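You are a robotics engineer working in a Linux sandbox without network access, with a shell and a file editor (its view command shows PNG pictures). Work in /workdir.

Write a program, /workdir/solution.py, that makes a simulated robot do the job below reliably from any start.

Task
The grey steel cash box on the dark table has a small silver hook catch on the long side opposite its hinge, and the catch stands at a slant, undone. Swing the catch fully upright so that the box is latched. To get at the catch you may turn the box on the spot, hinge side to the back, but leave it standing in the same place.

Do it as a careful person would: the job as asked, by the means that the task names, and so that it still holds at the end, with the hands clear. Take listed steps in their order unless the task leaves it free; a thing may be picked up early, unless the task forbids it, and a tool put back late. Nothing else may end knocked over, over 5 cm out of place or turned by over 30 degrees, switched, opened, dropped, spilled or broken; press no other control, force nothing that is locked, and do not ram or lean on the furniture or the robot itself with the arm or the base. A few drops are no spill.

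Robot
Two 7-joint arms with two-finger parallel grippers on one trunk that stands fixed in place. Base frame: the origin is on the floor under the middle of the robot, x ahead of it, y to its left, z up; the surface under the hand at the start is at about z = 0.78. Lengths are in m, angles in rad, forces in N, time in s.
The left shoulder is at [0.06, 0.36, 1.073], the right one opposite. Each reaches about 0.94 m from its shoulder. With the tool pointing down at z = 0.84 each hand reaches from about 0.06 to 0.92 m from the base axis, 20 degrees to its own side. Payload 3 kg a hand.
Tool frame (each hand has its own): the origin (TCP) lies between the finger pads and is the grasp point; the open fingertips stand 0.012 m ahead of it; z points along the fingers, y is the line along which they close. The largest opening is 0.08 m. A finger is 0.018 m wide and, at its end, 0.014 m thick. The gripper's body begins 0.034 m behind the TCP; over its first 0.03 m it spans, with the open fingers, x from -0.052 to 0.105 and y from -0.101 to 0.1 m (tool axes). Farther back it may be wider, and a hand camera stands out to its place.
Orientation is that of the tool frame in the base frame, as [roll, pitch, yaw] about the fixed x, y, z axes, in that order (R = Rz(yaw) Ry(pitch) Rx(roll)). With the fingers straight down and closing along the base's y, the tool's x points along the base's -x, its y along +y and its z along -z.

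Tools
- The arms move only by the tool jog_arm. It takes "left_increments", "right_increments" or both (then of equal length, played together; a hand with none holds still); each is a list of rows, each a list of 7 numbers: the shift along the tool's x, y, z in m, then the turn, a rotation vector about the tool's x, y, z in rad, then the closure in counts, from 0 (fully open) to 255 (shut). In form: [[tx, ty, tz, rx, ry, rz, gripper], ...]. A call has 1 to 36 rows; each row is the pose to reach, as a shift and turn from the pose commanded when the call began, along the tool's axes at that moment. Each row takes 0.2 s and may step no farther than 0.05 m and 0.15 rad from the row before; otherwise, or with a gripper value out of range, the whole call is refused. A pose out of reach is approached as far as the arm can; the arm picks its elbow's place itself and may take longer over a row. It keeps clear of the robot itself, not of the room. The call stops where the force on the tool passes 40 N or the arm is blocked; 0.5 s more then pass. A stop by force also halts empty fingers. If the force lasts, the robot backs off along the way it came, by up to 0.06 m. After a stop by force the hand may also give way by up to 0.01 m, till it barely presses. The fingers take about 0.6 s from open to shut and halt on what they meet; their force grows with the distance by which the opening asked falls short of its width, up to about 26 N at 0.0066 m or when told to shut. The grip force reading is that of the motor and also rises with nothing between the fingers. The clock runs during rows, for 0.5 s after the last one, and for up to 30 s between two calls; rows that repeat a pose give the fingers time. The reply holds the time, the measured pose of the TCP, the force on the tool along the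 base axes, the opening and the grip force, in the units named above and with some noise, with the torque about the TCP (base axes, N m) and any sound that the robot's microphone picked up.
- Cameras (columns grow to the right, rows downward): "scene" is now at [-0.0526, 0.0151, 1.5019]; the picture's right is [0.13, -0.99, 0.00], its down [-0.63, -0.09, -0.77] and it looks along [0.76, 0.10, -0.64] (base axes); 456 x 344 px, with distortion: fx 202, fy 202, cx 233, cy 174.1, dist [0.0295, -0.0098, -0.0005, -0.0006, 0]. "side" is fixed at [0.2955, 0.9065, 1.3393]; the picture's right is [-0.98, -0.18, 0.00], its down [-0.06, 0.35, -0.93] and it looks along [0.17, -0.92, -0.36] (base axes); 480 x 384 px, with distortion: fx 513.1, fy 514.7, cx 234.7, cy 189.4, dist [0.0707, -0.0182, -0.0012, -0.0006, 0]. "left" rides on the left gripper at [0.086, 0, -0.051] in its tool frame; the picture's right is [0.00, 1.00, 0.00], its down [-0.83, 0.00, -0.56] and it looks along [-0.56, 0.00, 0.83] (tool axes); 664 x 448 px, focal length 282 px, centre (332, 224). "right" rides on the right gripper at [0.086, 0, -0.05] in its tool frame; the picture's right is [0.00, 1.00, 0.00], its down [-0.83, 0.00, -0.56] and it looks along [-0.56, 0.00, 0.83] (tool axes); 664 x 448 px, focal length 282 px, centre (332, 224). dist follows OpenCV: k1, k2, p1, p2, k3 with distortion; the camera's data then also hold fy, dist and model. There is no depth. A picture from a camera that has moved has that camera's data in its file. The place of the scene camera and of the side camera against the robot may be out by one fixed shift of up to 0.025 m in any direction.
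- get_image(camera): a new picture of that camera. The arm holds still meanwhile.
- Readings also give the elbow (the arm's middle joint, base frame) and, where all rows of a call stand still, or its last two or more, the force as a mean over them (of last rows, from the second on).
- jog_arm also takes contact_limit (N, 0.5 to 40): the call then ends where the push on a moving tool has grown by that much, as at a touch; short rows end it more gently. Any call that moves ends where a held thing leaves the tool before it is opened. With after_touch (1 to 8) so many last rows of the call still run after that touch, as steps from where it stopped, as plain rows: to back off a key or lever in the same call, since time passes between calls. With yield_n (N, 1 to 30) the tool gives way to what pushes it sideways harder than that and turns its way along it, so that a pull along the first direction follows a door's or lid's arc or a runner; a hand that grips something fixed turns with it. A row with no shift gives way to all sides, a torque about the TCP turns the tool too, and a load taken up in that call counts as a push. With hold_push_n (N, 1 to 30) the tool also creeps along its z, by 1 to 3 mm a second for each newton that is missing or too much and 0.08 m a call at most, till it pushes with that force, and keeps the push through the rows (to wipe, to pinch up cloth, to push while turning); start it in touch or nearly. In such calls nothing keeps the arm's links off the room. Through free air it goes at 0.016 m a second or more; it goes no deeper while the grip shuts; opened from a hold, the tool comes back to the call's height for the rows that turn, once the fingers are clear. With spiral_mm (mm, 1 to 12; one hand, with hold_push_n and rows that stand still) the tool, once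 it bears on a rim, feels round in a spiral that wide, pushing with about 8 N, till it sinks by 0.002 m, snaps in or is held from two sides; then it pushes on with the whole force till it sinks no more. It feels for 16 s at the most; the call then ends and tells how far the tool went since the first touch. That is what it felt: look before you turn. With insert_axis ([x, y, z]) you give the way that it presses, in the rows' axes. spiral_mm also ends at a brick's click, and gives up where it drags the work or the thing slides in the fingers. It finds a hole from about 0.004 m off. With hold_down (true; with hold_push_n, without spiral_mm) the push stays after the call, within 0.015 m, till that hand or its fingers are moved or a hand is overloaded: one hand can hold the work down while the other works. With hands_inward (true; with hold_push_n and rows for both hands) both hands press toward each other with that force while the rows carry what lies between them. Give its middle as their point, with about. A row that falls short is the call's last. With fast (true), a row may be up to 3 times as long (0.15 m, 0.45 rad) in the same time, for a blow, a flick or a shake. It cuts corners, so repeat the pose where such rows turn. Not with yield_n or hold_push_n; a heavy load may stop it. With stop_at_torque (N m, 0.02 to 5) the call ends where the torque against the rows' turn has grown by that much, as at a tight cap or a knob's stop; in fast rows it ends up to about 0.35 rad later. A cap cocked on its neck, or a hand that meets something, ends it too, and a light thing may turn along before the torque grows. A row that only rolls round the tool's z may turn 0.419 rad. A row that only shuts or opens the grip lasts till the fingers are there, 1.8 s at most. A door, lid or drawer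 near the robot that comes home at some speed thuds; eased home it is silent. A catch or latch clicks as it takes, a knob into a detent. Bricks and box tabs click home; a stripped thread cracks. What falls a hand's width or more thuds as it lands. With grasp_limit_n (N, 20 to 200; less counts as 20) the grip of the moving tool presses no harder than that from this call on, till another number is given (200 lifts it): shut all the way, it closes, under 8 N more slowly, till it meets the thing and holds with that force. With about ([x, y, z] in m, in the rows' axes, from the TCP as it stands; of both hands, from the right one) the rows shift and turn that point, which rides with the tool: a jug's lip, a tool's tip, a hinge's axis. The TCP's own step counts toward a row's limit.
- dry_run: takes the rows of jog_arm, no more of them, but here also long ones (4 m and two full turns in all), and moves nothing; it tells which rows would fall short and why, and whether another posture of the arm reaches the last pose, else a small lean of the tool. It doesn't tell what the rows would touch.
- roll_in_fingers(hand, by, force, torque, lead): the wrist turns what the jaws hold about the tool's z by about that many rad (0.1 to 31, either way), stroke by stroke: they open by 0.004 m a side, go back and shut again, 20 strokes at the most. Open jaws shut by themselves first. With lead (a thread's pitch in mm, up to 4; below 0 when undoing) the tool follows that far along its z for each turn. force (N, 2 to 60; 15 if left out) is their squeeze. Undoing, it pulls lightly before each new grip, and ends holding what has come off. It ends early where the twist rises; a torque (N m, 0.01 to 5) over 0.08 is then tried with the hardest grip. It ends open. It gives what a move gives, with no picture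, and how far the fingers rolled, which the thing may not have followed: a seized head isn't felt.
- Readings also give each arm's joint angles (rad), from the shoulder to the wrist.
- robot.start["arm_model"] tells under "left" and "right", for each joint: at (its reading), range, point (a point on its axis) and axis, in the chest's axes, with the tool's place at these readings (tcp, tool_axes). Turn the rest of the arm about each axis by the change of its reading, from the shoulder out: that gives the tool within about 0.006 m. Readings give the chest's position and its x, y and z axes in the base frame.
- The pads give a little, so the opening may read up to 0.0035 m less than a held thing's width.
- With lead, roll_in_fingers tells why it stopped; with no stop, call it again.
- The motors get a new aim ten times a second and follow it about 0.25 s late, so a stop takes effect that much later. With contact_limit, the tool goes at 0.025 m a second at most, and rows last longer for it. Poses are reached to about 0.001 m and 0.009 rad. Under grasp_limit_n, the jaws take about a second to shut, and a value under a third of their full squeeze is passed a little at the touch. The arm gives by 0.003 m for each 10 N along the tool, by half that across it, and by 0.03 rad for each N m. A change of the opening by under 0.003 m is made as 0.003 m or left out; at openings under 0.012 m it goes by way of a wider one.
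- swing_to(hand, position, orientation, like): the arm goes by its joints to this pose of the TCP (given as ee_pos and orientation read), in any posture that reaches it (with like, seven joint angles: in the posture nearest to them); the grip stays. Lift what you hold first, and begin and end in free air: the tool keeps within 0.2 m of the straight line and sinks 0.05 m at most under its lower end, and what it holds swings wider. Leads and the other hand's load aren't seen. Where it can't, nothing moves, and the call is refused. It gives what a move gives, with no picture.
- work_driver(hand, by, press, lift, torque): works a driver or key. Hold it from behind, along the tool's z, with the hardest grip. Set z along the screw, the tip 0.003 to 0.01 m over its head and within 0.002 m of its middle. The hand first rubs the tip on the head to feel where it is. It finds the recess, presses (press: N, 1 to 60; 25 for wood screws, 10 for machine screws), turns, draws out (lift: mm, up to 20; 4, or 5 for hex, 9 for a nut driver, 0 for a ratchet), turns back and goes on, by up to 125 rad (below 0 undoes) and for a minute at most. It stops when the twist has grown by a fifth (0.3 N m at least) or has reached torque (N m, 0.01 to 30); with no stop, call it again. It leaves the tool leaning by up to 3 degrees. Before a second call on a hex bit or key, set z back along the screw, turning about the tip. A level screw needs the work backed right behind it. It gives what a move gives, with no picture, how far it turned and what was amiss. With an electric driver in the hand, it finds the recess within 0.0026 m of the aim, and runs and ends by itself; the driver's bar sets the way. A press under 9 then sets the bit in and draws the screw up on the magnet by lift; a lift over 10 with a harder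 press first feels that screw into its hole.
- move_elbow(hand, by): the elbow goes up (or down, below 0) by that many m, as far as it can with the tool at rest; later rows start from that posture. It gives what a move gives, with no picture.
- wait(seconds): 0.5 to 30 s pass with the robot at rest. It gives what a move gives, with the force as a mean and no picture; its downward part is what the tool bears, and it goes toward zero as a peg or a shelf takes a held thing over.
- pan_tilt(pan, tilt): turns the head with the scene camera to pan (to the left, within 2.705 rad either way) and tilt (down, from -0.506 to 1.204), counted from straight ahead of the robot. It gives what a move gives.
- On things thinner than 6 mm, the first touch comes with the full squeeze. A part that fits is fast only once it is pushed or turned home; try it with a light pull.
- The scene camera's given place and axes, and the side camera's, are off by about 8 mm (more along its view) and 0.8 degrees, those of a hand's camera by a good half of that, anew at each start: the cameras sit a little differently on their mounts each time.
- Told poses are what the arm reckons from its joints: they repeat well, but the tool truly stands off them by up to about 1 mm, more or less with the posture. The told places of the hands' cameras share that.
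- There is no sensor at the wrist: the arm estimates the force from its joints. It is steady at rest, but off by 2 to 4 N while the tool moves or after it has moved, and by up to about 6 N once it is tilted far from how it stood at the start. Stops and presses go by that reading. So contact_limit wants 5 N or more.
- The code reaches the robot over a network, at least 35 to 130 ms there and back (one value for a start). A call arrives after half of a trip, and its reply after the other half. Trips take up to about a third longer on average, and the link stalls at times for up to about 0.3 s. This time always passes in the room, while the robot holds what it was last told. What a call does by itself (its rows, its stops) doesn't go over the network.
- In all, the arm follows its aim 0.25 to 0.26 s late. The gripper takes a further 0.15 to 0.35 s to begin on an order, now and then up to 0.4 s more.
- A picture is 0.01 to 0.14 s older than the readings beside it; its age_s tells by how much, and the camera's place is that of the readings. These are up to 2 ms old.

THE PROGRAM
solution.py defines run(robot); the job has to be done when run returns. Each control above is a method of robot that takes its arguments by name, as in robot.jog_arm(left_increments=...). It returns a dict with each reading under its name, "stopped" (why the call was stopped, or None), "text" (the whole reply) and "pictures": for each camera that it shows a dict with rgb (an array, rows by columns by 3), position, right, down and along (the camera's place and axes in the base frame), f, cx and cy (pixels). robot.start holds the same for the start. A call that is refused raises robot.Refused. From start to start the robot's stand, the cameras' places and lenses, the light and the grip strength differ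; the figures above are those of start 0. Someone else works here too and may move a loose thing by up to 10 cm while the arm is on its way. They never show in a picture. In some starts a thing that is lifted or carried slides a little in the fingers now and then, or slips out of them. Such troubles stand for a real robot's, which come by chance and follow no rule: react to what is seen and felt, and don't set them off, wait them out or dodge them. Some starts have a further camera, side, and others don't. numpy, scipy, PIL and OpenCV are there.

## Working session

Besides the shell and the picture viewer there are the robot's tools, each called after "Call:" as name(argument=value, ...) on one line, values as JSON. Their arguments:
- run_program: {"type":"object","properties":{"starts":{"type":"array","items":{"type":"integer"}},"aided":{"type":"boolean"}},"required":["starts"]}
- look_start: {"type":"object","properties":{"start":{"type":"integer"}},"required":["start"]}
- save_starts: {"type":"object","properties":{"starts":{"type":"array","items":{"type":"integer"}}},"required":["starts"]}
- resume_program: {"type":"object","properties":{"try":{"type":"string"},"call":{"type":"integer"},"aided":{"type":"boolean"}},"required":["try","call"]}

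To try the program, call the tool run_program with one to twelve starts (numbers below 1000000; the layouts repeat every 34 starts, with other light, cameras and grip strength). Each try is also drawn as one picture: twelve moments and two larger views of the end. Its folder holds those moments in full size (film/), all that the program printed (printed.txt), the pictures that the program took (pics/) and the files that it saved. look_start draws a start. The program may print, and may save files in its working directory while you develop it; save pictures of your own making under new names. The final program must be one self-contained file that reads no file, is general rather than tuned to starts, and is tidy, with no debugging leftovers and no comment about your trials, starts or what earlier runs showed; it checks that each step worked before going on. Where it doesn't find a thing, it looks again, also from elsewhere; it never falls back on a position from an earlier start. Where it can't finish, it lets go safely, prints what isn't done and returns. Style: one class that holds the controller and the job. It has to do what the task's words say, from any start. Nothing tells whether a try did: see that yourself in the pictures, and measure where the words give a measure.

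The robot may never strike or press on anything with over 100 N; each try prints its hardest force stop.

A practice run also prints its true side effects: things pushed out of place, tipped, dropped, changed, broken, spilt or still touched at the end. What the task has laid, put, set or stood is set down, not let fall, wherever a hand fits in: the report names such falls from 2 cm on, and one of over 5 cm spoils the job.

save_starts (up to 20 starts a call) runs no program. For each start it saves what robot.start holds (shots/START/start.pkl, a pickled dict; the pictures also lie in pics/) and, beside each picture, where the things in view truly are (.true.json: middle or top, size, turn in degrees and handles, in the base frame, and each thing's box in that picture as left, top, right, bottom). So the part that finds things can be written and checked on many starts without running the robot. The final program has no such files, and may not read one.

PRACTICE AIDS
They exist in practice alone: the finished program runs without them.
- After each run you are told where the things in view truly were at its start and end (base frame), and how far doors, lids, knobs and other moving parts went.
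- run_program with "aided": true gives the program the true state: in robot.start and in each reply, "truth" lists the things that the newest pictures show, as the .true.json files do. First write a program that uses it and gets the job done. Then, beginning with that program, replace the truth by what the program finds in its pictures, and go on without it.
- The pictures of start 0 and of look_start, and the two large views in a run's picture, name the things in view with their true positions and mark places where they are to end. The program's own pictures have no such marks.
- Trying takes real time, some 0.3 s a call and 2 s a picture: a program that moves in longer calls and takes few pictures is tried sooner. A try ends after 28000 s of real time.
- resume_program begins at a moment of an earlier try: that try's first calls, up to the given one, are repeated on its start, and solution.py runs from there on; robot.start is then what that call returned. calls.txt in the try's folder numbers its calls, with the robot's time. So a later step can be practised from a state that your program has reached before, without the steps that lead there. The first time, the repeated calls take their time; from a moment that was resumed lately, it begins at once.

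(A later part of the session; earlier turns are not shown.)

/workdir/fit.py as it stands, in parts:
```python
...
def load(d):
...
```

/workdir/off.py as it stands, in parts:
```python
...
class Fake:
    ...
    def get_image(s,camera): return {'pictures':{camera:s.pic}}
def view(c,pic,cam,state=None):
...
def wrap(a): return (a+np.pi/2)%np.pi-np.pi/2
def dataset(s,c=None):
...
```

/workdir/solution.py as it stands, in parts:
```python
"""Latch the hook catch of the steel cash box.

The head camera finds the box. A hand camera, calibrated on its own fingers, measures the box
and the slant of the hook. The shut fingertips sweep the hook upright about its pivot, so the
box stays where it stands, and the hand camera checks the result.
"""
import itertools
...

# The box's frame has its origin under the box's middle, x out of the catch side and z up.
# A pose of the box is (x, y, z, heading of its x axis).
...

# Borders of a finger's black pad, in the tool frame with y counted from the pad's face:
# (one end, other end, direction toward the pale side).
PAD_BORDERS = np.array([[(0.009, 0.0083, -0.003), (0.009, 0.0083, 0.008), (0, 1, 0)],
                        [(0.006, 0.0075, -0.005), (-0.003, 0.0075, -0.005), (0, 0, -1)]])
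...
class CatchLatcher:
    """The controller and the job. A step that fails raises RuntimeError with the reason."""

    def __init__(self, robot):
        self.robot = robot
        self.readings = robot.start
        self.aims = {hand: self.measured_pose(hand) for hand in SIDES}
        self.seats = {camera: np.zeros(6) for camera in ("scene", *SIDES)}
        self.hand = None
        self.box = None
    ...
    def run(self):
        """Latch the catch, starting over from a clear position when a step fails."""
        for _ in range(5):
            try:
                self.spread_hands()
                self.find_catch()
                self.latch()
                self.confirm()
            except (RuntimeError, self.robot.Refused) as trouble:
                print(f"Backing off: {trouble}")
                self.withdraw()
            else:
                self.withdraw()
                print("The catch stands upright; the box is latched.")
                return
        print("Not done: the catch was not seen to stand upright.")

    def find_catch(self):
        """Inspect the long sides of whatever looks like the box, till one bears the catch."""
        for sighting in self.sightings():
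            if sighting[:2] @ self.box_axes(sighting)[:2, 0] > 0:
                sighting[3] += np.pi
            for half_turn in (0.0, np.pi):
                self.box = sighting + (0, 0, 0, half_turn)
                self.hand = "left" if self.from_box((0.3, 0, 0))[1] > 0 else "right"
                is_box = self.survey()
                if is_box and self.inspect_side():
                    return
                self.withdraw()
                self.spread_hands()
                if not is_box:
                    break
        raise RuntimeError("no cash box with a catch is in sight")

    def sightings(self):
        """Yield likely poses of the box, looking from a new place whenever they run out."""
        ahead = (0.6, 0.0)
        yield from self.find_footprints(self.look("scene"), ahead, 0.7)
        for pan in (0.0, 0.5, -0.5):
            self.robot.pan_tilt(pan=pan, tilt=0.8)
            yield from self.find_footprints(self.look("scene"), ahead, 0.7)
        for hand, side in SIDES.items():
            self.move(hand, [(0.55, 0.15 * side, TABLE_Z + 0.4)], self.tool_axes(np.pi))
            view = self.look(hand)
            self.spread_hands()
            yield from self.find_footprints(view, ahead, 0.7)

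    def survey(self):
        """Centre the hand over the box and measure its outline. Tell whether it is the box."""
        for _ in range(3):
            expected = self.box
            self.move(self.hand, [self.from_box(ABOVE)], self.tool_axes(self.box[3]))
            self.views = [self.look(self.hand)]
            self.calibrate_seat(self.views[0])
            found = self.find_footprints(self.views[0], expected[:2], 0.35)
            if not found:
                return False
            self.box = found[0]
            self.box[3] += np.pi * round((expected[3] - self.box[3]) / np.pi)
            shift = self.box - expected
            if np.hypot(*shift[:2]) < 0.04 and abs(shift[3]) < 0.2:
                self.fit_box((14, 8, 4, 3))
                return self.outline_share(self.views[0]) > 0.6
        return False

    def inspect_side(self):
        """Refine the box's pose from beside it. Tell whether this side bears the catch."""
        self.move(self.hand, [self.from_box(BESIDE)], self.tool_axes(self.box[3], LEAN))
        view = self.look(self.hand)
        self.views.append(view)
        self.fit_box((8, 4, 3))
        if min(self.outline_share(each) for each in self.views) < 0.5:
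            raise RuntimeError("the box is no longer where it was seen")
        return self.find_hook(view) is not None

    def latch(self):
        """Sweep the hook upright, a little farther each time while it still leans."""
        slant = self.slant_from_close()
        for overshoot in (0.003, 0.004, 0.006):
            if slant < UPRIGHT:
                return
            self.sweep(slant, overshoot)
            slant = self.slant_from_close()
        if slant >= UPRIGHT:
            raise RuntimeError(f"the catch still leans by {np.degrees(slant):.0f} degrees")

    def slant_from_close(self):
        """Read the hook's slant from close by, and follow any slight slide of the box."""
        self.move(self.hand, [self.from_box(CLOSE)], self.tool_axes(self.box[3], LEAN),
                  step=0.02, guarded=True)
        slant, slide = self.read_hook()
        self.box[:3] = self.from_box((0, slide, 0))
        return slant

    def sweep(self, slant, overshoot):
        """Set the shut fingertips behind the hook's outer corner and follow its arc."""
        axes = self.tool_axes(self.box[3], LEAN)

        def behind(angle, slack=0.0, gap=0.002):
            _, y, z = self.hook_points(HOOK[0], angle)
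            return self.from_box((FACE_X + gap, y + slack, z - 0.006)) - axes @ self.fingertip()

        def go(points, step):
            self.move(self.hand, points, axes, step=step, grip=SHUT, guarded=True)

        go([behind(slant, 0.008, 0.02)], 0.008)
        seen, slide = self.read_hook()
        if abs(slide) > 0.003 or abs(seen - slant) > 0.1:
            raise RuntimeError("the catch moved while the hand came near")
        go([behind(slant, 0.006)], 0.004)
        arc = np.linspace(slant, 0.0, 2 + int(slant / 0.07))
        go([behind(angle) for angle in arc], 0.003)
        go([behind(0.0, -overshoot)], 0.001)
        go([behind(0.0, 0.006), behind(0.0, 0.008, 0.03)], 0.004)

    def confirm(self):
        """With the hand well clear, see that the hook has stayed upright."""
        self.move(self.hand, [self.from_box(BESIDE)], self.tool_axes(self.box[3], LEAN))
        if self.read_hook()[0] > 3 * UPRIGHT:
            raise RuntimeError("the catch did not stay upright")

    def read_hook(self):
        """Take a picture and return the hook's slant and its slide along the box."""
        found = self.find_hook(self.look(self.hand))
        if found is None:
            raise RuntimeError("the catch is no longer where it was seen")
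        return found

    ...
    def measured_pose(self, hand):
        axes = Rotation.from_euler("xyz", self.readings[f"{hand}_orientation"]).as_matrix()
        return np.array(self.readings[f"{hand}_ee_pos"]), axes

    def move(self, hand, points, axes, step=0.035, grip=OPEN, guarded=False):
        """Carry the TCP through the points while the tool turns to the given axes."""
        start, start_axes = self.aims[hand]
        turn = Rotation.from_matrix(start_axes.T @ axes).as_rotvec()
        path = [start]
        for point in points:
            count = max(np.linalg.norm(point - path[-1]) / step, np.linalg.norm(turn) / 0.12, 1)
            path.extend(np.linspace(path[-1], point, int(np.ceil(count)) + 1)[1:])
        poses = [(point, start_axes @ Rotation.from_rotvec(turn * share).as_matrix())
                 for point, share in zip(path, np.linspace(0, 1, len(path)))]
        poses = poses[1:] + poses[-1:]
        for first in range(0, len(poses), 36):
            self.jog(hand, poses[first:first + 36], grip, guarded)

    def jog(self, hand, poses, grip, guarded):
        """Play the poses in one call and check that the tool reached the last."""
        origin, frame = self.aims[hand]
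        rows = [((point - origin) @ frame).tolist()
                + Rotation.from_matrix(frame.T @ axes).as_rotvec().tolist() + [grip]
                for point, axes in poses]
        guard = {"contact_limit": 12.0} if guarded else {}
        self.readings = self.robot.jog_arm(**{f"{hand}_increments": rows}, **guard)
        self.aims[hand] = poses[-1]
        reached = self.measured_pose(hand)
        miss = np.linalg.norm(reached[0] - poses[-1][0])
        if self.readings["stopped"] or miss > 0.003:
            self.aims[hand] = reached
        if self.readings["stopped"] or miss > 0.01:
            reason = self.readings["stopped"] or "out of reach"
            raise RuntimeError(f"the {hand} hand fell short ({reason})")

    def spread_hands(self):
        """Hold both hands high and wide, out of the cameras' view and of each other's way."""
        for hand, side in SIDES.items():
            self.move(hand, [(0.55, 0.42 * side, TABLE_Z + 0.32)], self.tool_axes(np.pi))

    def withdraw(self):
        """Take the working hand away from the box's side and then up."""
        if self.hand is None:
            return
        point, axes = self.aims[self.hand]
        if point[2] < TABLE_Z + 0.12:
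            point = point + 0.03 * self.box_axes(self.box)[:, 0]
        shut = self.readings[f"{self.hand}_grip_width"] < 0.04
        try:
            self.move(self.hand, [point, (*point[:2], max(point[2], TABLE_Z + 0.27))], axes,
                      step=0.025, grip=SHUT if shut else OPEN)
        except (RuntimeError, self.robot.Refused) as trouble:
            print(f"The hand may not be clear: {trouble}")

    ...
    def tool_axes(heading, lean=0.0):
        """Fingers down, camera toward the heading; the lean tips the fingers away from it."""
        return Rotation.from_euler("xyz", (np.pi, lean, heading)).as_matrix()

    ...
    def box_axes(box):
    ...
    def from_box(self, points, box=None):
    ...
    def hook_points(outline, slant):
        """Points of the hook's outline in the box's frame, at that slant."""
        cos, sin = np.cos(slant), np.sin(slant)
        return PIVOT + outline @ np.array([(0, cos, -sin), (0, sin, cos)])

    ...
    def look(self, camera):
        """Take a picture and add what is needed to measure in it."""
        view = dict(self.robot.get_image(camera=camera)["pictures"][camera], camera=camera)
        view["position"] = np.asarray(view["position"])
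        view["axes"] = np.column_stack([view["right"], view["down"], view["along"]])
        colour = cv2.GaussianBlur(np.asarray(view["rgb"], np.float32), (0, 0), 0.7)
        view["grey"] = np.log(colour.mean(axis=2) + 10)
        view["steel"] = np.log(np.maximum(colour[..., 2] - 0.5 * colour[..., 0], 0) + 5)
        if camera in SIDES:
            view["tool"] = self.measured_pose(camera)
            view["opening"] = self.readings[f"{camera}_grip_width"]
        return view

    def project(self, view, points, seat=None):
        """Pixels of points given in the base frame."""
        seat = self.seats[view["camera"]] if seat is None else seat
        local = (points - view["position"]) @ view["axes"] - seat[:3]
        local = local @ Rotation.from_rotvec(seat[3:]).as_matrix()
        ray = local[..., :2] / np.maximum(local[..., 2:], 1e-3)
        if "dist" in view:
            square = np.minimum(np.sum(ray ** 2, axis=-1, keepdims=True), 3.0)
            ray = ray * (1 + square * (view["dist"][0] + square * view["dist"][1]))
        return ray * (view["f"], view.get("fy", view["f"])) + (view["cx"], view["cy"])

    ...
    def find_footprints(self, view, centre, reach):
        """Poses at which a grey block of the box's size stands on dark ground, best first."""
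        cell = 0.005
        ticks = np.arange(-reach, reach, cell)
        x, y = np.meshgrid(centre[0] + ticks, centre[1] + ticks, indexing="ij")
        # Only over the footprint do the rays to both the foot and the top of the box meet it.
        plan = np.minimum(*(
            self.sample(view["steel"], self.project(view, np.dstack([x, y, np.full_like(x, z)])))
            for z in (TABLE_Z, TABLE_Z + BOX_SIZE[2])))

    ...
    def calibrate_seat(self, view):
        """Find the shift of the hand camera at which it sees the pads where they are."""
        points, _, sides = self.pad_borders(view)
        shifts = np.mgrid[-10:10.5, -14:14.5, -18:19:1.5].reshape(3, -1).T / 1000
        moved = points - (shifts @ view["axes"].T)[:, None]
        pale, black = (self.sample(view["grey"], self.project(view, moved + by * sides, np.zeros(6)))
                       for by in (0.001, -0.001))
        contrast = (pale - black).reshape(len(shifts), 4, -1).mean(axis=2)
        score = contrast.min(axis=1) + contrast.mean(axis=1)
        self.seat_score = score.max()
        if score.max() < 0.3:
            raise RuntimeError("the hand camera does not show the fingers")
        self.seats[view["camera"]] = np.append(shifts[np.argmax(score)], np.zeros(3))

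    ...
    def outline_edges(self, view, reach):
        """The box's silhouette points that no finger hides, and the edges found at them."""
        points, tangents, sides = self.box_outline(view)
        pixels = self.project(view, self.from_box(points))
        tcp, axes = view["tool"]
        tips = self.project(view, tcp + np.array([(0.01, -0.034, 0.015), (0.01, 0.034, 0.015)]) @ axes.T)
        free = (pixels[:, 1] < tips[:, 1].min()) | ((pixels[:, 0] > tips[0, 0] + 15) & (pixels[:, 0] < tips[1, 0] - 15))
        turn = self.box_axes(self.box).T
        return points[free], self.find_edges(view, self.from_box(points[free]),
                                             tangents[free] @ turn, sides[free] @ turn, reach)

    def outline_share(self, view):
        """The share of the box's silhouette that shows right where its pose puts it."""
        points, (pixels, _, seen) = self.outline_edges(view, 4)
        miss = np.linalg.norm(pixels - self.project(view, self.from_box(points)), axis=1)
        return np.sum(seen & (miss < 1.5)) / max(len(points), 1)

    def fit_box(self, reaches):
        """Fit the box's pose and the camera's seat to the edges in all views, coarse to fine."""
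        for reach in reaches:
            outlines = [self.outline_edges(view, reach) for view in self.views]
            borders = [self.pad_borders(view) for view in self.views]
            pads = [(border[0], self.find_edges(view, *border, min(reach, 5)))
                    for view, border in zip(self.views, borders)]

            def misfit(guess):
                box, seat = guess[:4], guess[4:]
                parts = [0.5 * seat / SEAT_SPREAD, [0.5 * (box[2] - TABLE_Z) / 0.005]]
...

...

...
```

View /workdir/v/g.png

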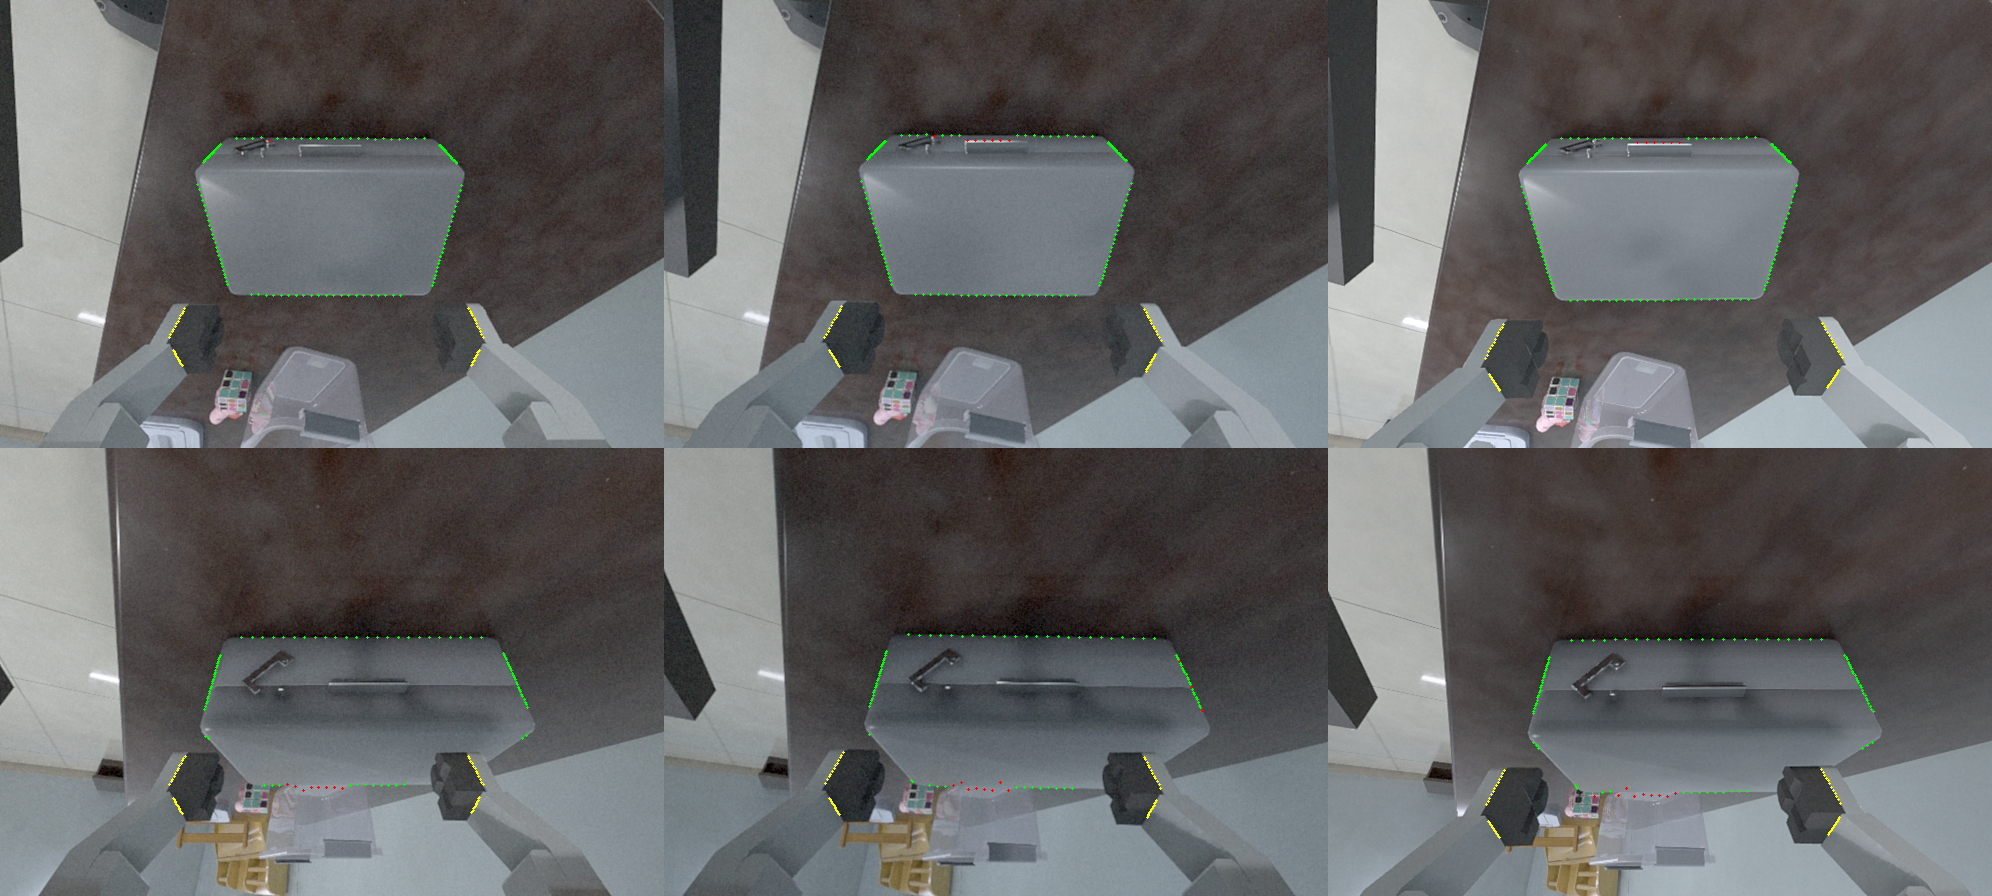

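```bash
cd /workdir && cat > t8.py <<'E'
from off import *
from scipy.spatial.transform import Rotation as Rot
np.set_printoptions(suppress=True,linewidth=200)
for s in (2,5,10,13):
    c,V,T=dataset(s)
    st=pickle.load(open(f'shots/{s}/start.pkl','rb'));v0=view(c,st['pictures']['left'],'left',st)
    A0=v0['tool'][1].T@v0['axes']
    print(s,[(np.round((v['position']-v['tool'][0])@v['tool'][1]*1e3,1).tolist(),np.round(Rot.from_matrix(A0.T@v['tool'][1].T@v['axes']).as_rotvec()*1e3,1).tolist(),v['opening'],v.get('age_s')) for v in [v0]+V[:3]])
print(v0.keys())
E
python3 t8.py
```

```text
2 [([86.1, 0.7, -50.2], [-0.0, -0.0, -0.0], 0.0799, 0.027), ([86.6, 0.4, -50.1], [-1.1, 0.8, 0.1], 0.0799, 0.053), ([86.5, 0.4, -50.4], [0.4, -0.3, 0.8], 0.0799, 0.052), ([86.7, 0.2, -50.5], [-0.9, -0.3, 0.2], 0.0799, 0.039)]
5 [([86.5, -0.7, -50.2], [0.0, 0.0, 0.0], 0.0799, 0.028), ([85.8, -0.1, -49.9], [-0.6, -0.1, -0.7], 0.0799, 0.051), ([85.7, -0.4, -49.9], [0.3, 1.5, 0.1], 0.0799, 0.045), ([85.9, -0.5, -50.0], [-1.1, 0.3, -0.3], 0.0799, 0.053)]
10 [([86.0, 0.5, -50.0], [-0.0, 0.0, 0.0], 0.0799, 0.053), ([86.6, 0.8, -49.9], [1.4, -0.5, -2.9], 0.0799, 0.054), ([86.3, 0.4, -50.4], [2.2, -1.6, -0.8], 0.0799, 0.053), ([86.8, 0.8, -50.1], [0.4, -1.1, -1.4], 0.0799, 0.05)]
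13 [([86.9, -0.5, -49.9], [-0.0, -0.0, 0.0], 0.08, 0.097), ([86.5, -0.6, -49.7], [-2.5, -2.5, -1.4], 0.08, 0.099), ([86.5, -0.5, -50.4], [-1.8, -2.2, -0.8], 0.08, 0.09), ([86.3, -0.9, -50.6], [-1.6, -2.8, -1.7], 0.08, 0.083)]
dict_keys(['position', 'right', 'down', 'along', 'f', 'cx', 'cy', 'age_s', 'rgb', 'camera', 'axes', 'grey', 'steel', 'tool', 'opening'])
```

```bash
cd /workdir && cat > t9.py <<'E'
from off import *
np.set_printoptions(suppress=True,linewidth=200)
sh,M=pickle.load(open('cal1.pkl','rb'))
DS={s:dataset(s) for s in range(2,14)}
P0=S.PAD_BORDERS.copy()
for dx,dy,dz in ((0,0,0),(0,.6,0),(0,.6,-.4),(.5,.3,0),(1,0,0),(1,.3,0),(1,0,.5),(.5,.6,0)):
    S.PAD_BORDERS=P0.copy();S.PAD_BORDERS[:,:2]+=np.array([dx,dy,0])/1e3;S.PAD_BORDERS[1,:2,2]+=dz/1e3
    E=[]
    for s,(c,V,T) in DS.items():
        b=T[0][0];X=c.box_axes(b);c.box=b.copy();c.seats['left']=M[s].copy()
        err=lambda:[*((c.from_box(S.PIVOT)-c.from_box(S.PIVOT,b))@X*1e3),np.degrees(wrap(c.box[3]-b[3]))]
        c.views=V[:1];c.fit_box((4,3));e1=err()
        c.views=V[:2];c.fit_box((4,3));E.append(e1+err())
    print(dx,dy,dz,np.round(np.mean(E,0),2),np.round(np.std(E,0),2))
E
python3 t9.py
```

```text
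0 0 0 [-0.66  0.31 -0.75 -0.01 -1.61  0.32 -0.14  0.26] [0.4  0.45 0.3  0.17 0.34 0.38 0.34 0.23]
0 0.6 0 [ 0.26  0.31 -0.19 -0.01 -0.38  0.55  0.23 -0.01] [0.41 0.45 0.29 0.17 0.3  0.36 0.27 0.26]
0 0.6 -0.4 [ 0.28  0.31  0.2  -0.01 -0.21  0.67  0.56 -0.1 ] [0.41 0.46 0.29 0.17 0.39 0.37 0.29 0.19]
0.5 0.3 0 [ 0.3   0.31 -0.47 -0.01 -0.49  0.48  0.02  0.04] [0.42 0.45 0.29 0.17 0.32 0.37 0.27 0.26]
1 0 0 [ 0.34  0.31 -0.75 -0.01 -0.6   0.42 -0.18  0.08] [0.42 0.45 0.29 0.17 0.33 0.36 0.28 0.26]
1 0.3 0 [ 0.79  0.3  -0.47 -0.01  0.01  0.52 -0.04 -0.01] [0.41 0.45 0.29 0.17 0.32 0.36 0.28 0.27]
1 0 0.5 [ 0.34  0.31 -1.24 -0.03 -0.86  0.3  -0.55  0.17] [0.41 0.45 0.29 0.14 0.36 0.36 0.28 0.25]
0.5 0.6 0 [ 0.76  0.32 -0.19 -0.02  0.06  0.61  0.2  -0.08] [0.41 0.46 0.29 0.17 0.39 0.37 0.3  0.19]
```

```bash
cd /workdir && cat > final.py <<'E'
"""Latch the hook catch of the steel cash box.

The head camera finds the box. A hand camera, calibrated on its own fingers, measures the box
and the slant of the hook. The shut fingertips sweep the hook upright about its pivot, so the
box stays where it stands, and the hand camera checks the result.
"""
import itertools

import cv2
import numpy as np
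from scipy.optimize import least_squares
from scipy.spatial.transform import Rotation

TABLE_Z = 0.78
SIDES = {"left": 1.0, "right": -1.0}
OPEN, SHUT = 0, 255
MAX_ROWS = 36
TOUCH_LIMIT = 12.0

# The box's frame has its origin under the box's middle, x out of the catch side and z up.
# A pose of the box is (x, y, z, heading of its x axis).
BOX_SIZE = np.array([0.1715, 0.2502, 0.0883])
CORNER_RADIUS, TOP_RADIUS, FOOT_RADIUS = 0.0115, 0.0052, 0.0063
FACE_X = 0.085
PIVOT = np.array([0.0918, 0.065, 0.032])
# Outline (y, z) of the upright hook about its pivot, from its outer top corner on.
# Undone, the hook leans toward +y.
HOOK = np.array([(9.8, 36.2), (-6.3, 36.2), (-6.3, 31.5), (3.6, 31.5),
                 (3.6, 4.4), (-4.4, 4.4), (-4.4, -4.4), (9.8, -4.4)]) / 1000
UPRIGHT = np.radians(1.75)

# Borders of a finger's black pad, in the tool frame with y counted from the pad's face:
# (one end, other end, direction toward the pale side).
PAD_BORDERS = np.array([[(0.0095, 0.0088, -0.003), (0.0095, 0.0088, 0.008), (0, 1, 0)],
                        [(0.0065, 0.0080, -0.005), (-0.0025, 0.0080, -0.005), (0, 0, -1)]])
# The corner of the shut fingers that passes nearest to the box, in the tool frame.
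FINGERTIP = np.array([-0.009, 0.014, 0.012])
# A camera's seat is how far it sits off its told place: shift and turn, in its own axes.
SEAT_SPREAD = np.array([0.005, 0.005, 0.005, 0.008, 0.008, 0.008])

# Places of the TCP in the box's frame, and the lean of the tool beside the box.
ABOVE = np.array([0.10, 0.0, 0.27])
BESIDE = np.array([0.18, 0.03, 0.19])
CLOSE = np.array([0.135, 0.08, 0.075])
LEAN = 0.35

# The least scores at which a match in a picture is believed.
FOOTPRINT_SCORE, PAD_SCORE, OUTLINE_SHARE, HOOK_SCORE = 0.33, 0.5, 0.65, 0.22


class CatchLatcher:
    """The controller and the job. A step that fails raises RuntimeError with the reason."""

    def __init__(self, robot):
        self.robot = robot
        self.readings = robot.start
        self.aims = {hand: self.measured_pose(hand) for hand in SIDES}
        self.seats = {camera: np.zeros(6) for camera in ("scene", *SIDES)}
        self.hand = None
        self.box = None
        self.views = []
        self.overshoot = 0.003

    # ---- The job ----

    def run(self):
        """Latch the catch, starting over from a clear position when a step fails."""
        for _ in range(6):
            try:
                self.spread_hands()
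                self.find_catch()
                self.latch()
                self.confirm()
            except (RuntimeError, self.robot.Refused) as trouble:
                print(f"Backing off: {trouble}.")
            else:
                print("The catch stands upright; the box is latched.")
                return
            finally:
                self.withdraw()
        print("Not done: the catch was not seen to stand upright.")

    def find_catch(self):
        """Inspect the long sides of whatever looks like the box, till one bears the catch."""
        for sighting in self.sightings():
            self.box = sighting
            if self.box[:2] @ self.box_axes(self.box[3])[:2, 0] > 0:
                self.box[3] += np.pi
            for _ in ("near side", "far side"):
                self.hand = "left" if self.from_box((0.3, 0, 0))[1] > 0 else "right"
                is_box = self.survey()
                if is_box and self.inspect_side():
                    return
                self.withdraw()
                self.spread_hands()
                if not is_box:
                    break
                self.box[3] += np.pi
        raise RuntimeError("no cash box with a catch is in sight")

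    def sightings(self):
        """Yield likely poses of the box, looking from a new place whenever they run out."""
        table = ((0.6, 0.0), 0.6)
        yield from self.find_footprints(self.look("scene"), *table)
        for pan in (0.0, 0.5, -0.5):
            self.robot.pan_tilt(pan=pan, tilt=0.8)
            yield from self.find_footprints(self.look("scene"), *table)
        for hand, side in SIDES.items():
            self.move(hand, [(0.45, 0.12 * side, TABLE_Z + 0.38)], self.tool_axes(np.pi))
            view = self.look(hand)
            self.spread_hands()
            yield from self.find_footprints(view, *table)

    def survey(self):
        """Centre the hand over the box and measure its outline. Tell whether it is the box."""
        for _ in range(3):
            expected = self.box
            self.move(self.hand, [self.from_box(ABOVE)], self.tool_axes(expected[3]))
            view = self.look(self.hand)
            self.views = [view]
            self.calibrate_seat(view)
            found = self.find_footprints(view, expected[:2], 0.35)
            if not found:
                return False
            self.box = found[0]
            self.box[3] += np.pi * round((expected[3] - self.box[3]) / np.pi)
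            shift = self.box - expected
            if np.hypot(*shift[:2]) < 0.04 and abs(shift[3]) < 0.2:
                self.fit_box((14, 8, 4, 3))
                return self.outline_share(view) > OUTLINE_SHARE
        return False

    def inspect_side(self):
        """Refine the box's pose from beside it. Tell whether this side bears the catch."""
        self.move(self.hand, [self.from_box(BESIDE)], self.tool_axes(self.box[3], LEAN))
        view = self.look(self.hand)
        self.views.append(view)
        self.fit_box((6, 4, 3))
        if min(self.outline_share(each) for each in self.views) < OUTLINE_SHARE:
            raise RuntimeError("the box is no longer where it was seen")
        return self.match_hook(view)[0] > HOOK_SCORE

    def latch(self):
        """Sweep the hook upright if it leans, and check it from close by."""
        slant = self.slant_from_close()
        if slant > UPRIGHT:
            self.sweep(slant)
            slant = self.slant_from_close()
        if slant > UPRIGHT:
            self.overshoot += 0.001
            raise RuntimeError(f"the catch still leans by {np.degrees(slant):.0f} degrees")

    def slant_from_close(self):
        """Read the hook's slant from close by, and follow any slight slide of the box."""
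        self.move(self.hand, [self.from_box(CLOSE)], self.tool_axes(self.box[3], LEAN),
                  step=0.02, guarded=True)
        slant, slide = self.read_hook()
        self.box[:3] = self.from_box((0, slide, 0))
        return slant

    def sweep(self, slant):
        """Set the shut fingertips behind the hook's outer corner and follow its arc."""
        axes = self.tool_axes(self.box[3], LEAN)

        def behind(angle, slack=0.0, gap=0.002):
            _, y, z = self.hook_points(HOOK[0], angle)
            return self.from_box((FACE_X + gap, y + slack, z - 0.006)) - axes @ FINGERTIP

        def go(points, step):
            self.move(self.hand, points, axes, step=step, grip=SHUT, guarded=True)

        go([behind(slant, slack=0.01, gap=0.02)], 0.008)
        if abs(self.read_hook()[1]) > 0.003:
            raise RuntimeError("the box moved while the hand came near")
        go([behind(slant, slack=0.006)], 0.004)
        go([behind(angle) for angle in np.linspace(slant, 0.0, 2 + int(slant / 0.07))], 0.003)
        go([behind(0.0, slack=-self.overshoot)], 0.001)
        go([behind(0.0, slack=0.006), behind(0.0, slack=0.008, gap=0.03)], 0.004)

    def confirm(self):
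        """With the hand well clear, see that the hook has stayed upright."""
        self.move(self.hand, [self.from_box(BESIDE)], self.tool_axes(self.box[3], LEAN))
        if self.read_hook()[0] > 3 * UPRIGHT:
            raise RuntimeError("the catch did not stay upright")

    def read_hook(self):
        """Take a picture and return the hook's slant and its slide along the box."""
        score, slant, slide, rise = self.match_hook(self.look(self.hand))
        if score < HOOK_SCORE or abs(rise) > 0.003:
            raise RuntimeError("the catch is no longer where it was seen")
        return slant, slide

    # ---- Motion ----

    def measured_pose(self, hand):
        axes = Rotation.from_euler("xyz", self.readings[f"{hand}_orientation"]).as_matrix()
        return np.array(self.readings[f"{hand}_ee_pos"]), axes

    def move(self, hand, points, axes, step=0.035, grip=OPEN, guarded=False):
        """Carry the TCP through the points while the tool turns to the given axes."""
        start, start_axes = self.aims[hand]
        turn = Rotation.from_matrix(start_axes.T @ axes).as_rotvec()
        path = [start]
        for point in points:
            count = max(np.linalg.norm(point - path[-1]) / step, np.linalg.norm(turn) / 0.12, 1)
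            path.extend(np.linspace(path[-1], point, int(np.ceil(count)) + 1)[1:])
        poses = [(point, start_axes @ Rotation.from_rotvec(turn * share).as_matrix())
                 for point, share in zip(path, np.linspace(0, 1, len(path)))]
        poses = poses[1:] + poses[-1:]
        for first in range(0, len(poses), MAX_ROWS):
            self.jog(hand, poses[first:first + MAX_ROWS], grip, guarded)

    def jog(self, hand, poses, grip, guarded):
        """Play the poses in one call and check that the tool reached the last."""
        origin, frame = self.aims[hand]
        rows = [((point - origin) @ frame).tolist()
                + Rotation.from_matrix(frame.T @ axes).as_rotvec().tolist() + [grip]
                for point, axes in poses]
        guard = {"contact_limit": TOUCH_LIMIT} if guarded else {}
        self.readings = self.robot.jog_arm(**{f"{hand}_increments": rows}, **guard)
        stopped, reached = self.readings["stopped"], self.measured_pose(hand)
        miss = np.linalg.norm(reached[0] - poses[-1][0])
        self.aims[hand] = reached if stopped or miss > 0.003 else poses[-1]
        if stopped or miss > 0.01:
            raise RuntimeError(f"the {hand} hand fell short ({stopped or 'out of reach'})")

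    def spread_hands(self):
        """Hold both hands high and wide, out of the cameras' view and of each other's way."""
        for hand, side in SIDES.items():
            self.move(hand, [(0.55, 0.42 * side, TABLE_Z + 0.32)], self.tool_axes(np.pi))

    def withdraw(self):
        """Take the working hand away from the box's side and up."""
        if self.hand is None:
            return
        point, axes = self.aims[self.hand]
        if point[2] < TABLE_Z + BESIDE[2] / 2:
            point = point + self.box_axes(self.box[3]) @ (0.025, 0, 0.015)
        high = (*point[:2], max(point[2], TABLE_Z + ABOVE[2]))
        grip = SHUT if self.readings[f"{self.hand}_grip_width"] < 0.04 else OPEN
        try:
            self.move(self.hand, [point, high], axes, step=0.025, grip=grip)
        except (RuntimeError, self.robot.Refused) as trouble:
            print(f"The hand may not be clear: {trouble}.")

    # ---- Geometry ----

    @staticmethod
    def tool_axes(heading, lean=0.0):
        """Fingers down, camera toward the heading; the lean tips the fingers away from it."""
        return Rotation.from_euler("xyz", (np.pi, lean, heading)).as_matrix()

    @staticmethod
    def box_axes(heading):
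        return Rotation.from_euler("z", heading).as_matrix()

    def from_box(self, points, box=None):
        """Points of the box's frame in the base frame."""
        box = self.box if box is None else box
        return box[:3] + np.asarray(points) @ self.box_axes(box[3]).T

    @staticmethod
    def hook_points(outline, slant):
        """Points of the hook's outline in the box's frame, at that slant."""
        cos, sin = np.cos(slant), np.sin(slant)
        return PIVOT + outline @ np.array([(0, cos, -sin), (0, sin, cos)])

    @staticmethod
    def spread_along(edges, count):
        """Turn edges (end, end, pale side) into rows of points, tangents and pale sides."""
        first, last, side = np.moveaxis(np.asarray(edges), 1, 0)
        points = np.linspace(first, last, count, axis=1).reshape(-1, 3)
        return points, np.repeat(last - first, count, axis=0), np.repeat(side, count, axis=0)

    def box_outline(self, view):
        """The silhouette of the rounded box in a view, in the box's frame."""
        eye = view["position"] + view["axes"] @ self.seats[view["camera"]][:3]
        eye = (eye - self.box[:3]) @ self.box_axes(self.box[3])
        half, edges = BOX_SIZE / 2, []
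        for along, signs in itertools.product(range(3), itertools.product((-1, 1), repeat=2)):
            across = [axis for axis in range(3) if axis != along]
            radius = CORNER_RADIUS if along == 2 else TOP_RADIUS if signs[1] > 0 else FOOT_RADIUS
            middle = np.array([0, 0, half[2]])
            middle[across] += signs * (half[across] - radius)
            to_eye = signs * (eye - middle)[across]
            bearing = np.arctan2(to_eye[1], to_eye[0])
            grazing = np.arccos(min(radius / np.hypot(*to_eye), 1.0))
            for angle in (bearing - grazing, bearing + grazing):
                if np.cos(angle) > 0 and np.sin(angle) > 0:
                    outward = np.zeros(3)
                    outward[across] = np.multiply(signs, (np.cos(angle), np.sin(angle)))
                    spot = middle + radius * outward
                    extent = np.eye(3)[along] * (half[along] - 0.018)
                    edges.append((spot - extent, spot + extent, -outward))
        return self.spread_along(edges, 24)

    def pad_borders(self, view):
        """The borders of both finger pads, in the base frame."""
        edges = PAD_BORDERS.copy()
        edges[:, :2, 1] += view["opening"] / 2
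        edges = np.concatenate([edges, edges * (1, -1, 1)])
        tcp, axes = view["tool"]
        points, tangents, sides = (part @ axes.T for part in self.spread_along(edges, 12))
        return tcp + points, tangents, sides

    # ---- Vision ----

    def look(self, camera):
        """Take a picture and add what is needed to measure in it."""
        view = dict(self.robot.get_image(camera=camera)["pictures"][camera], camera=camera)
        view["position"] = np.asarray(view["position"])
        view["axes"] = np.column_stack([view["right"], view["down"], view["along"]])
        colour = cv2.GaussianBlur(np.asarray(view["rgb"], np.float32), (0, 0), 0.7)
        view["grey"] = colour.mean(axis=2)
        view["log grey"] = np.log(view["grey"] + 10)
        # High on the bluish grey steel, low on the dark reddish table.
        view["steel"] = np.log(np.maximum(colour[..., 2] - 0.5 * colour[..., 0], 0) + 5)
        if camera in SIDES:
            view["tool"] = self.measured_pose(camera)
            view["opening"] = self.readings[f"{camera}_grip_width"]
        return view

    def project(self, view, points, seat=None):
        """Pixels of points given in the base frame."""
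        seat = self.seats[view["camera"]] if seat is None else seat
        local = (points - view["position"]) @ view["axes"] - seat[:3]
        local = local @ Rotation.from_rotvec(seat[3:]).as_matrix()
        ray = local[..., :2] / np.maximum(local[..., 2:], 1e-3)
        if "dist" in view:
            square = np.minimum(np.sum(ray ** 2, axis=-1, keepdims=True), 3.0)
            ray = ray * (1 + square * (view["dist"][0] + square * view["dist"][1]))
        return ray * (view["f"], view.get("fy", view["f"])) + (view["cx"], view["cy"])

    @staticmethod
    def sample(image, pixels):
        grid = (pixels - 0.5).astype(np.float32).reshape(len(pixels), -1, 2)
        values = cv2.remap(image, grid, None, cv2.INTER_LINEAR, borderMode=cv2.BORDER_REPLICATE)
        return values.reshape(pixels.shape[:-1])

    def find_footprints(self, view, centre, reach):
        """Poses at which a grey block of the box's size stands on dark ground, best first."""
        cell = 0.005
        ticks = np.arange(-reach, reach, cell)
        x, y = np.meshgrid(centre[0] + ticks, centre[1] + ticks, indexing="ij")
        # Only over its footprint do the rays to foot height and to top height both meet the box.
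        plan = np.minimum(*(
            self.sample(view["steel"], self.project(view, np.dstack([x, y, np.full_like(x, z)])))
            for z in (TABLE_Z, TABLE_Z + BOX_SIZE[2])))
        offsets = np.moveaxis(np.mgrid[-36:37, -36:37], 0, -1) * cell
        headings = np.radians(np.arange(0, 180, 4))
        scores = [self.score_footprints(plan, offsets @ self.box_axes(heading)[:2, :2])
                  for heading in headings]
        best, turned = np.max(scores, axis=0), headings[np.argmax(scores, axis=0)]
        found = []
        while len(found) < 3 and best.max() > FOOTPRINT_SCORE:
            peak = np.unravel_index(np.argmax(best), best.shape)
            found.append(np.array([x[peak], y[peak], TABLE_Z, turned[peak]]))
            best[np.hypot(x - x[peak], y - y[peak]) < 0.15] = -np.inf
        return found

    @staticmethod
    def score_footprints(plan, local):
        """Rate each cell by the step at the footprint's weaker sides and its even inside."""
        def mean_over(mask, image=plan):
            return cv2.filter2D(image, -1, (mask / mask.sum()).astype(np.float32))

        beyond = np.abs(local) - BOX_SIZE[:2] / 2
        steps = []
        for axis, sign in itertools.product((0, 1), (-1, 1)):
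            side = (sign * local[..., axis] > 0) & (beyond[..., 1 - axis] < -0.005)
            inner, outer = (side & (np.abs(beyond[..., axis] - middle) < 0.01)
                            for middle in (-0.01, 0.01))
            steps.append(mean_over(inner) - mean_over(outer))
        inside = beyond.max(axis=2) < -0.01
        variance = mean_over(inside, plan ** 2) - mean_over(inside) ** 2
        return np.sort(steps, axis=0)[:3].mean(axis=0) - np.sqrt(np.maximum(variance, 0))

    def calibrate_seat(self, view):
        """Find the shift of the hand camera at which it sees the pads where they are."""
        points, _, sides = self.pad_borders(view)
        shifts = np.mgrid[-10:10.5, -14:14.5, -18:19:1.5].reshape(3, -1).T / 1000
        moved = points - (shifts @ view["axes"].T)[:, None]
        pale, black = (
            self.sample(view["log grey"], self.project(view, moved + by * sides, np.zeros(6)))
            for by in (0.001, -0.001))
        contrast = (pale - black).reshape(len(shifts), 4, -1).mean(axis=2)
        score = contrast.min(axis=1) + contrast.mean(axis=1)
        if score.max() < PAD_SCORE:
            raise RuntimeError("the hand camera does not show the fingers")
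        self.seats[view["camera"]] = np.append(shifts[np.argmax(score)], np.zeros(3))

    def find_edges(self, view, points, tangents, sides, reach):
        """Seek a dark-to-pale step across each point: its pixel, its normal, if it is there."""
        pixels = self.project(view, points)
        along = self.project(view, points + 1e-3 * tangents) - pixels
        along /= np.linalg.norm(along, axis=1, keepdims=True)
        normals = along[:, ::-1] * (1, -1)
        toward = self.project(view, points + 1e-4 * sides) - pixels
        normals *= np.where(np.sum(normals * toward, axis=1) < 0, -1, 1)[:, None]
        offsets = np.arange(-reach - 1, reach + 1.1, 0.5)
        grid = (pixels[:, None, None] + offsets[:, None, None] * normals[:, None, None]
                + np.arange(-2, 3)[:, None] * along[:, None, None])
        profile = self.sample(view["grey"], grid).mean(axis=2)
        rise, offsets = profile[:, 2:] - profile[:, :-2], offsets[2:-2]
        peak = np.argmax(rise[:, 1:-1] * np.exp(-0.5 * (offsets / reach) ** 2), axis=1)
        before, at, after = (rise[np.arange(len(rise)), peak + step] for step in range(3))
        vertex = 0.5 * (before - after) / np.minimum(before - 2 * at + after, -1e-6)
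        offset = offsets[peak] + 0.5 * np.clip(vertex, -1, 1)
        size = np.array(view["grey"].shape[::-1])
        in_frame = np.all((pixels > 4) & (pixels < size - 4), axis=1)
        return pixels + offset[:, None] * normals, normals, in_frame & (at > 2.0)

    def outline_edges(self, view, reach):
        """The box's silhouette points that no finger hides, and the edges found at them."""
        points, tangents, sides = self.box_outline(view)
        column, row = self.project(view, self.from_box(points)).T
        tcp, axes = view["tool"]
        left, right = self.project(view, tcp + [(0.01, y, 0.014) for y in (-0.028, 0.028)] @ axes.T)
        free = (row < min(left[1], right[1])) | ((left[0] < column) & (column < right[0]))
        turn = self.box_axes(self.box[3]).T
        return points[free], self.find_edges(view, self.from_box(points[free]),
                                             tangents[free] @ turn, sides[free] @ turn, reach)

    def outline_share(self, view):
        """The share of the box's silhouette that shows right where its pose puts it."""
        points, (pixels, _, seen) = self.outline_edges(view, 4)
        miss = np.linalg.norm(pixels - self.project(view, self.from_box(points)), axis=1)
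        return np.mean(seen & (miss < 1.5))

    def fit_box(self, reaches):
        """Fit the box's pose and the camera's seat to the edges in all views, coarse to fine."""
        def misfit(guess, matches):
            box, seat = guess[:4], guess[4:]
            parts = [0.5 * seat / SEAT_SPREAD, [0.5 * (box[2] - TABLE_Z) / 0.005]]
            for view, on_box, points, (pixels, normals, seen) in matches:
                points = self.from_box(points, box) if on_box else points
                miss = self.project(view, points, seat) - pixels
                parts.append(np.sum(miss * normals, axis=1)[seen])
            return np.concatenate(parts)

        for reach in reaches:
            matches = []
            for view in self.views:
                pads = self.pad_borders(view)
                matches.append((view, False, pads[0], self.find_edges(view, *pads, min(reach, 5))))
                matches.append((view, True, *self.outline_edges(view, reach)))
            fit = least_squares(misfit, np.append(self.box, self.seats[self.hand]), args=(matches,),
                                x_scale=0.01, loss="cauchy", f_scale=max(0.5, reach / 6), max_nfev=30)
            self.box, self.seats[self.hand] = fit.x[:4], fit.x[4:]

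    def match_hook(self, view):
        """Match the hook's outline on the box's side: score, slant, and shift in y and in z."""
        cell = 0.0003
        y, z = np.mgrid[0.04:0.115:cell, 0.01:0.082:cell]
        plane = self.from_box(np.dstack([np.full_like(y, PIVOT[0]), y, z]))
        face = self.sample(view["log grey"], self.project(view, plane))
        slope_y, slope_z = np.gradient(cv2.GaussianBlur(face, (0, 0), 1.2))
        slope = slope_y + 1j * slope_z
        # Squaring doubles the angle, so an edge counts alike whichever of its sides is paler.
        grain = (slope / (np.abs(slope) + 2 * np.median(np.abs(slope)) + 1e-9)) ** 2
        outline = np.concatenate([
            np.linspace(first, last, int(np.linalg.norm(last - first) / 0.0007), endpoint=False)
            for first, last in zip(HOOK, np.roll(HOOK, -1, axis=0))])
        shifts = np.arange(-22, 23)
        slants = np.radians(np.arange(-6, 84, 0.5))
        scores = []
        for slant in slants:
            points = self.hook_points(outline, slant)[:, 1:]
            across = (np.roll(points, -1, axis=0) - points) @ (1j, -1)
            index = np.round((points - (y[0, 0], z[0, 0])) / cell).astype(int)
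            rows = np.clip(index[:, 0] + shifts[:, None, None], 0, face.shape[0] - 1)
            columns = np.clip(index[:, 1] + shifts[:, None], 0, face.shape[1] - 1)
            agreement = grain[rows, columns] * np.conj(across / np.abs(across)) ** 2
            scores.append(agreement.real.mean(axis=2))
        best, slide, rise = np.unravel_index(np.argmax(scores), np.shape(scores))
        return np.max(scores), slants[best], shifts[slide] * cell, shifts[rise] * cell


def run(robot):
    CatchLatcher(robot).run()
E
cat > dbg.py <<'E'


class Dbg(CatchLatcher):
    log = []
    def say(s, t): s.log.append(t)
    def match_hook(s, v):
        r = super().match_hook(v); s.say(f"hook sc{r[0]:.2f} {np.degrees(r[1]):.1f}d sl{r[2]*1e3:.1f} ri{r[3]*1e3:.1f}"); return r
    def outline_share(s, v):
        r = super().outline_share(v); s.say(f"sh{r:.2f}"); return r
    def fit_box(s, r):
        super().fit_box(r); s.say(f"box {np.round(s.box[:3]*1e3,1)} {np.degrees(s.box[3]):.1f}")
    def jog(s, hand, poses, grip, guarded):
        try: super().jog(hand, poses, grip, guarded)
        finally:
            if guarded:
                X = s.box_axes(s.box[3])
                s.say(f"e{np.round((s.measured_pose(hand)[0]-poses[-1][0])@X*1e3,1)} F{np.linalg.norm(s.readings[hand+'_force']):.0f}")
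def run(robot):
    c = Dbg(robot); c.log = []
    try: c.run()
    finally: print(' | '.join(c.log), 't', c.readings['time'])
E
cat final.py dbg.py > solution.py; awk 'length>100' final.py; python3 -c "import solution"
```

```text
                                x_scale=0.01, loss="cauchy", f_scale=max(0.5, reach / 6), max_nfev=30)
```

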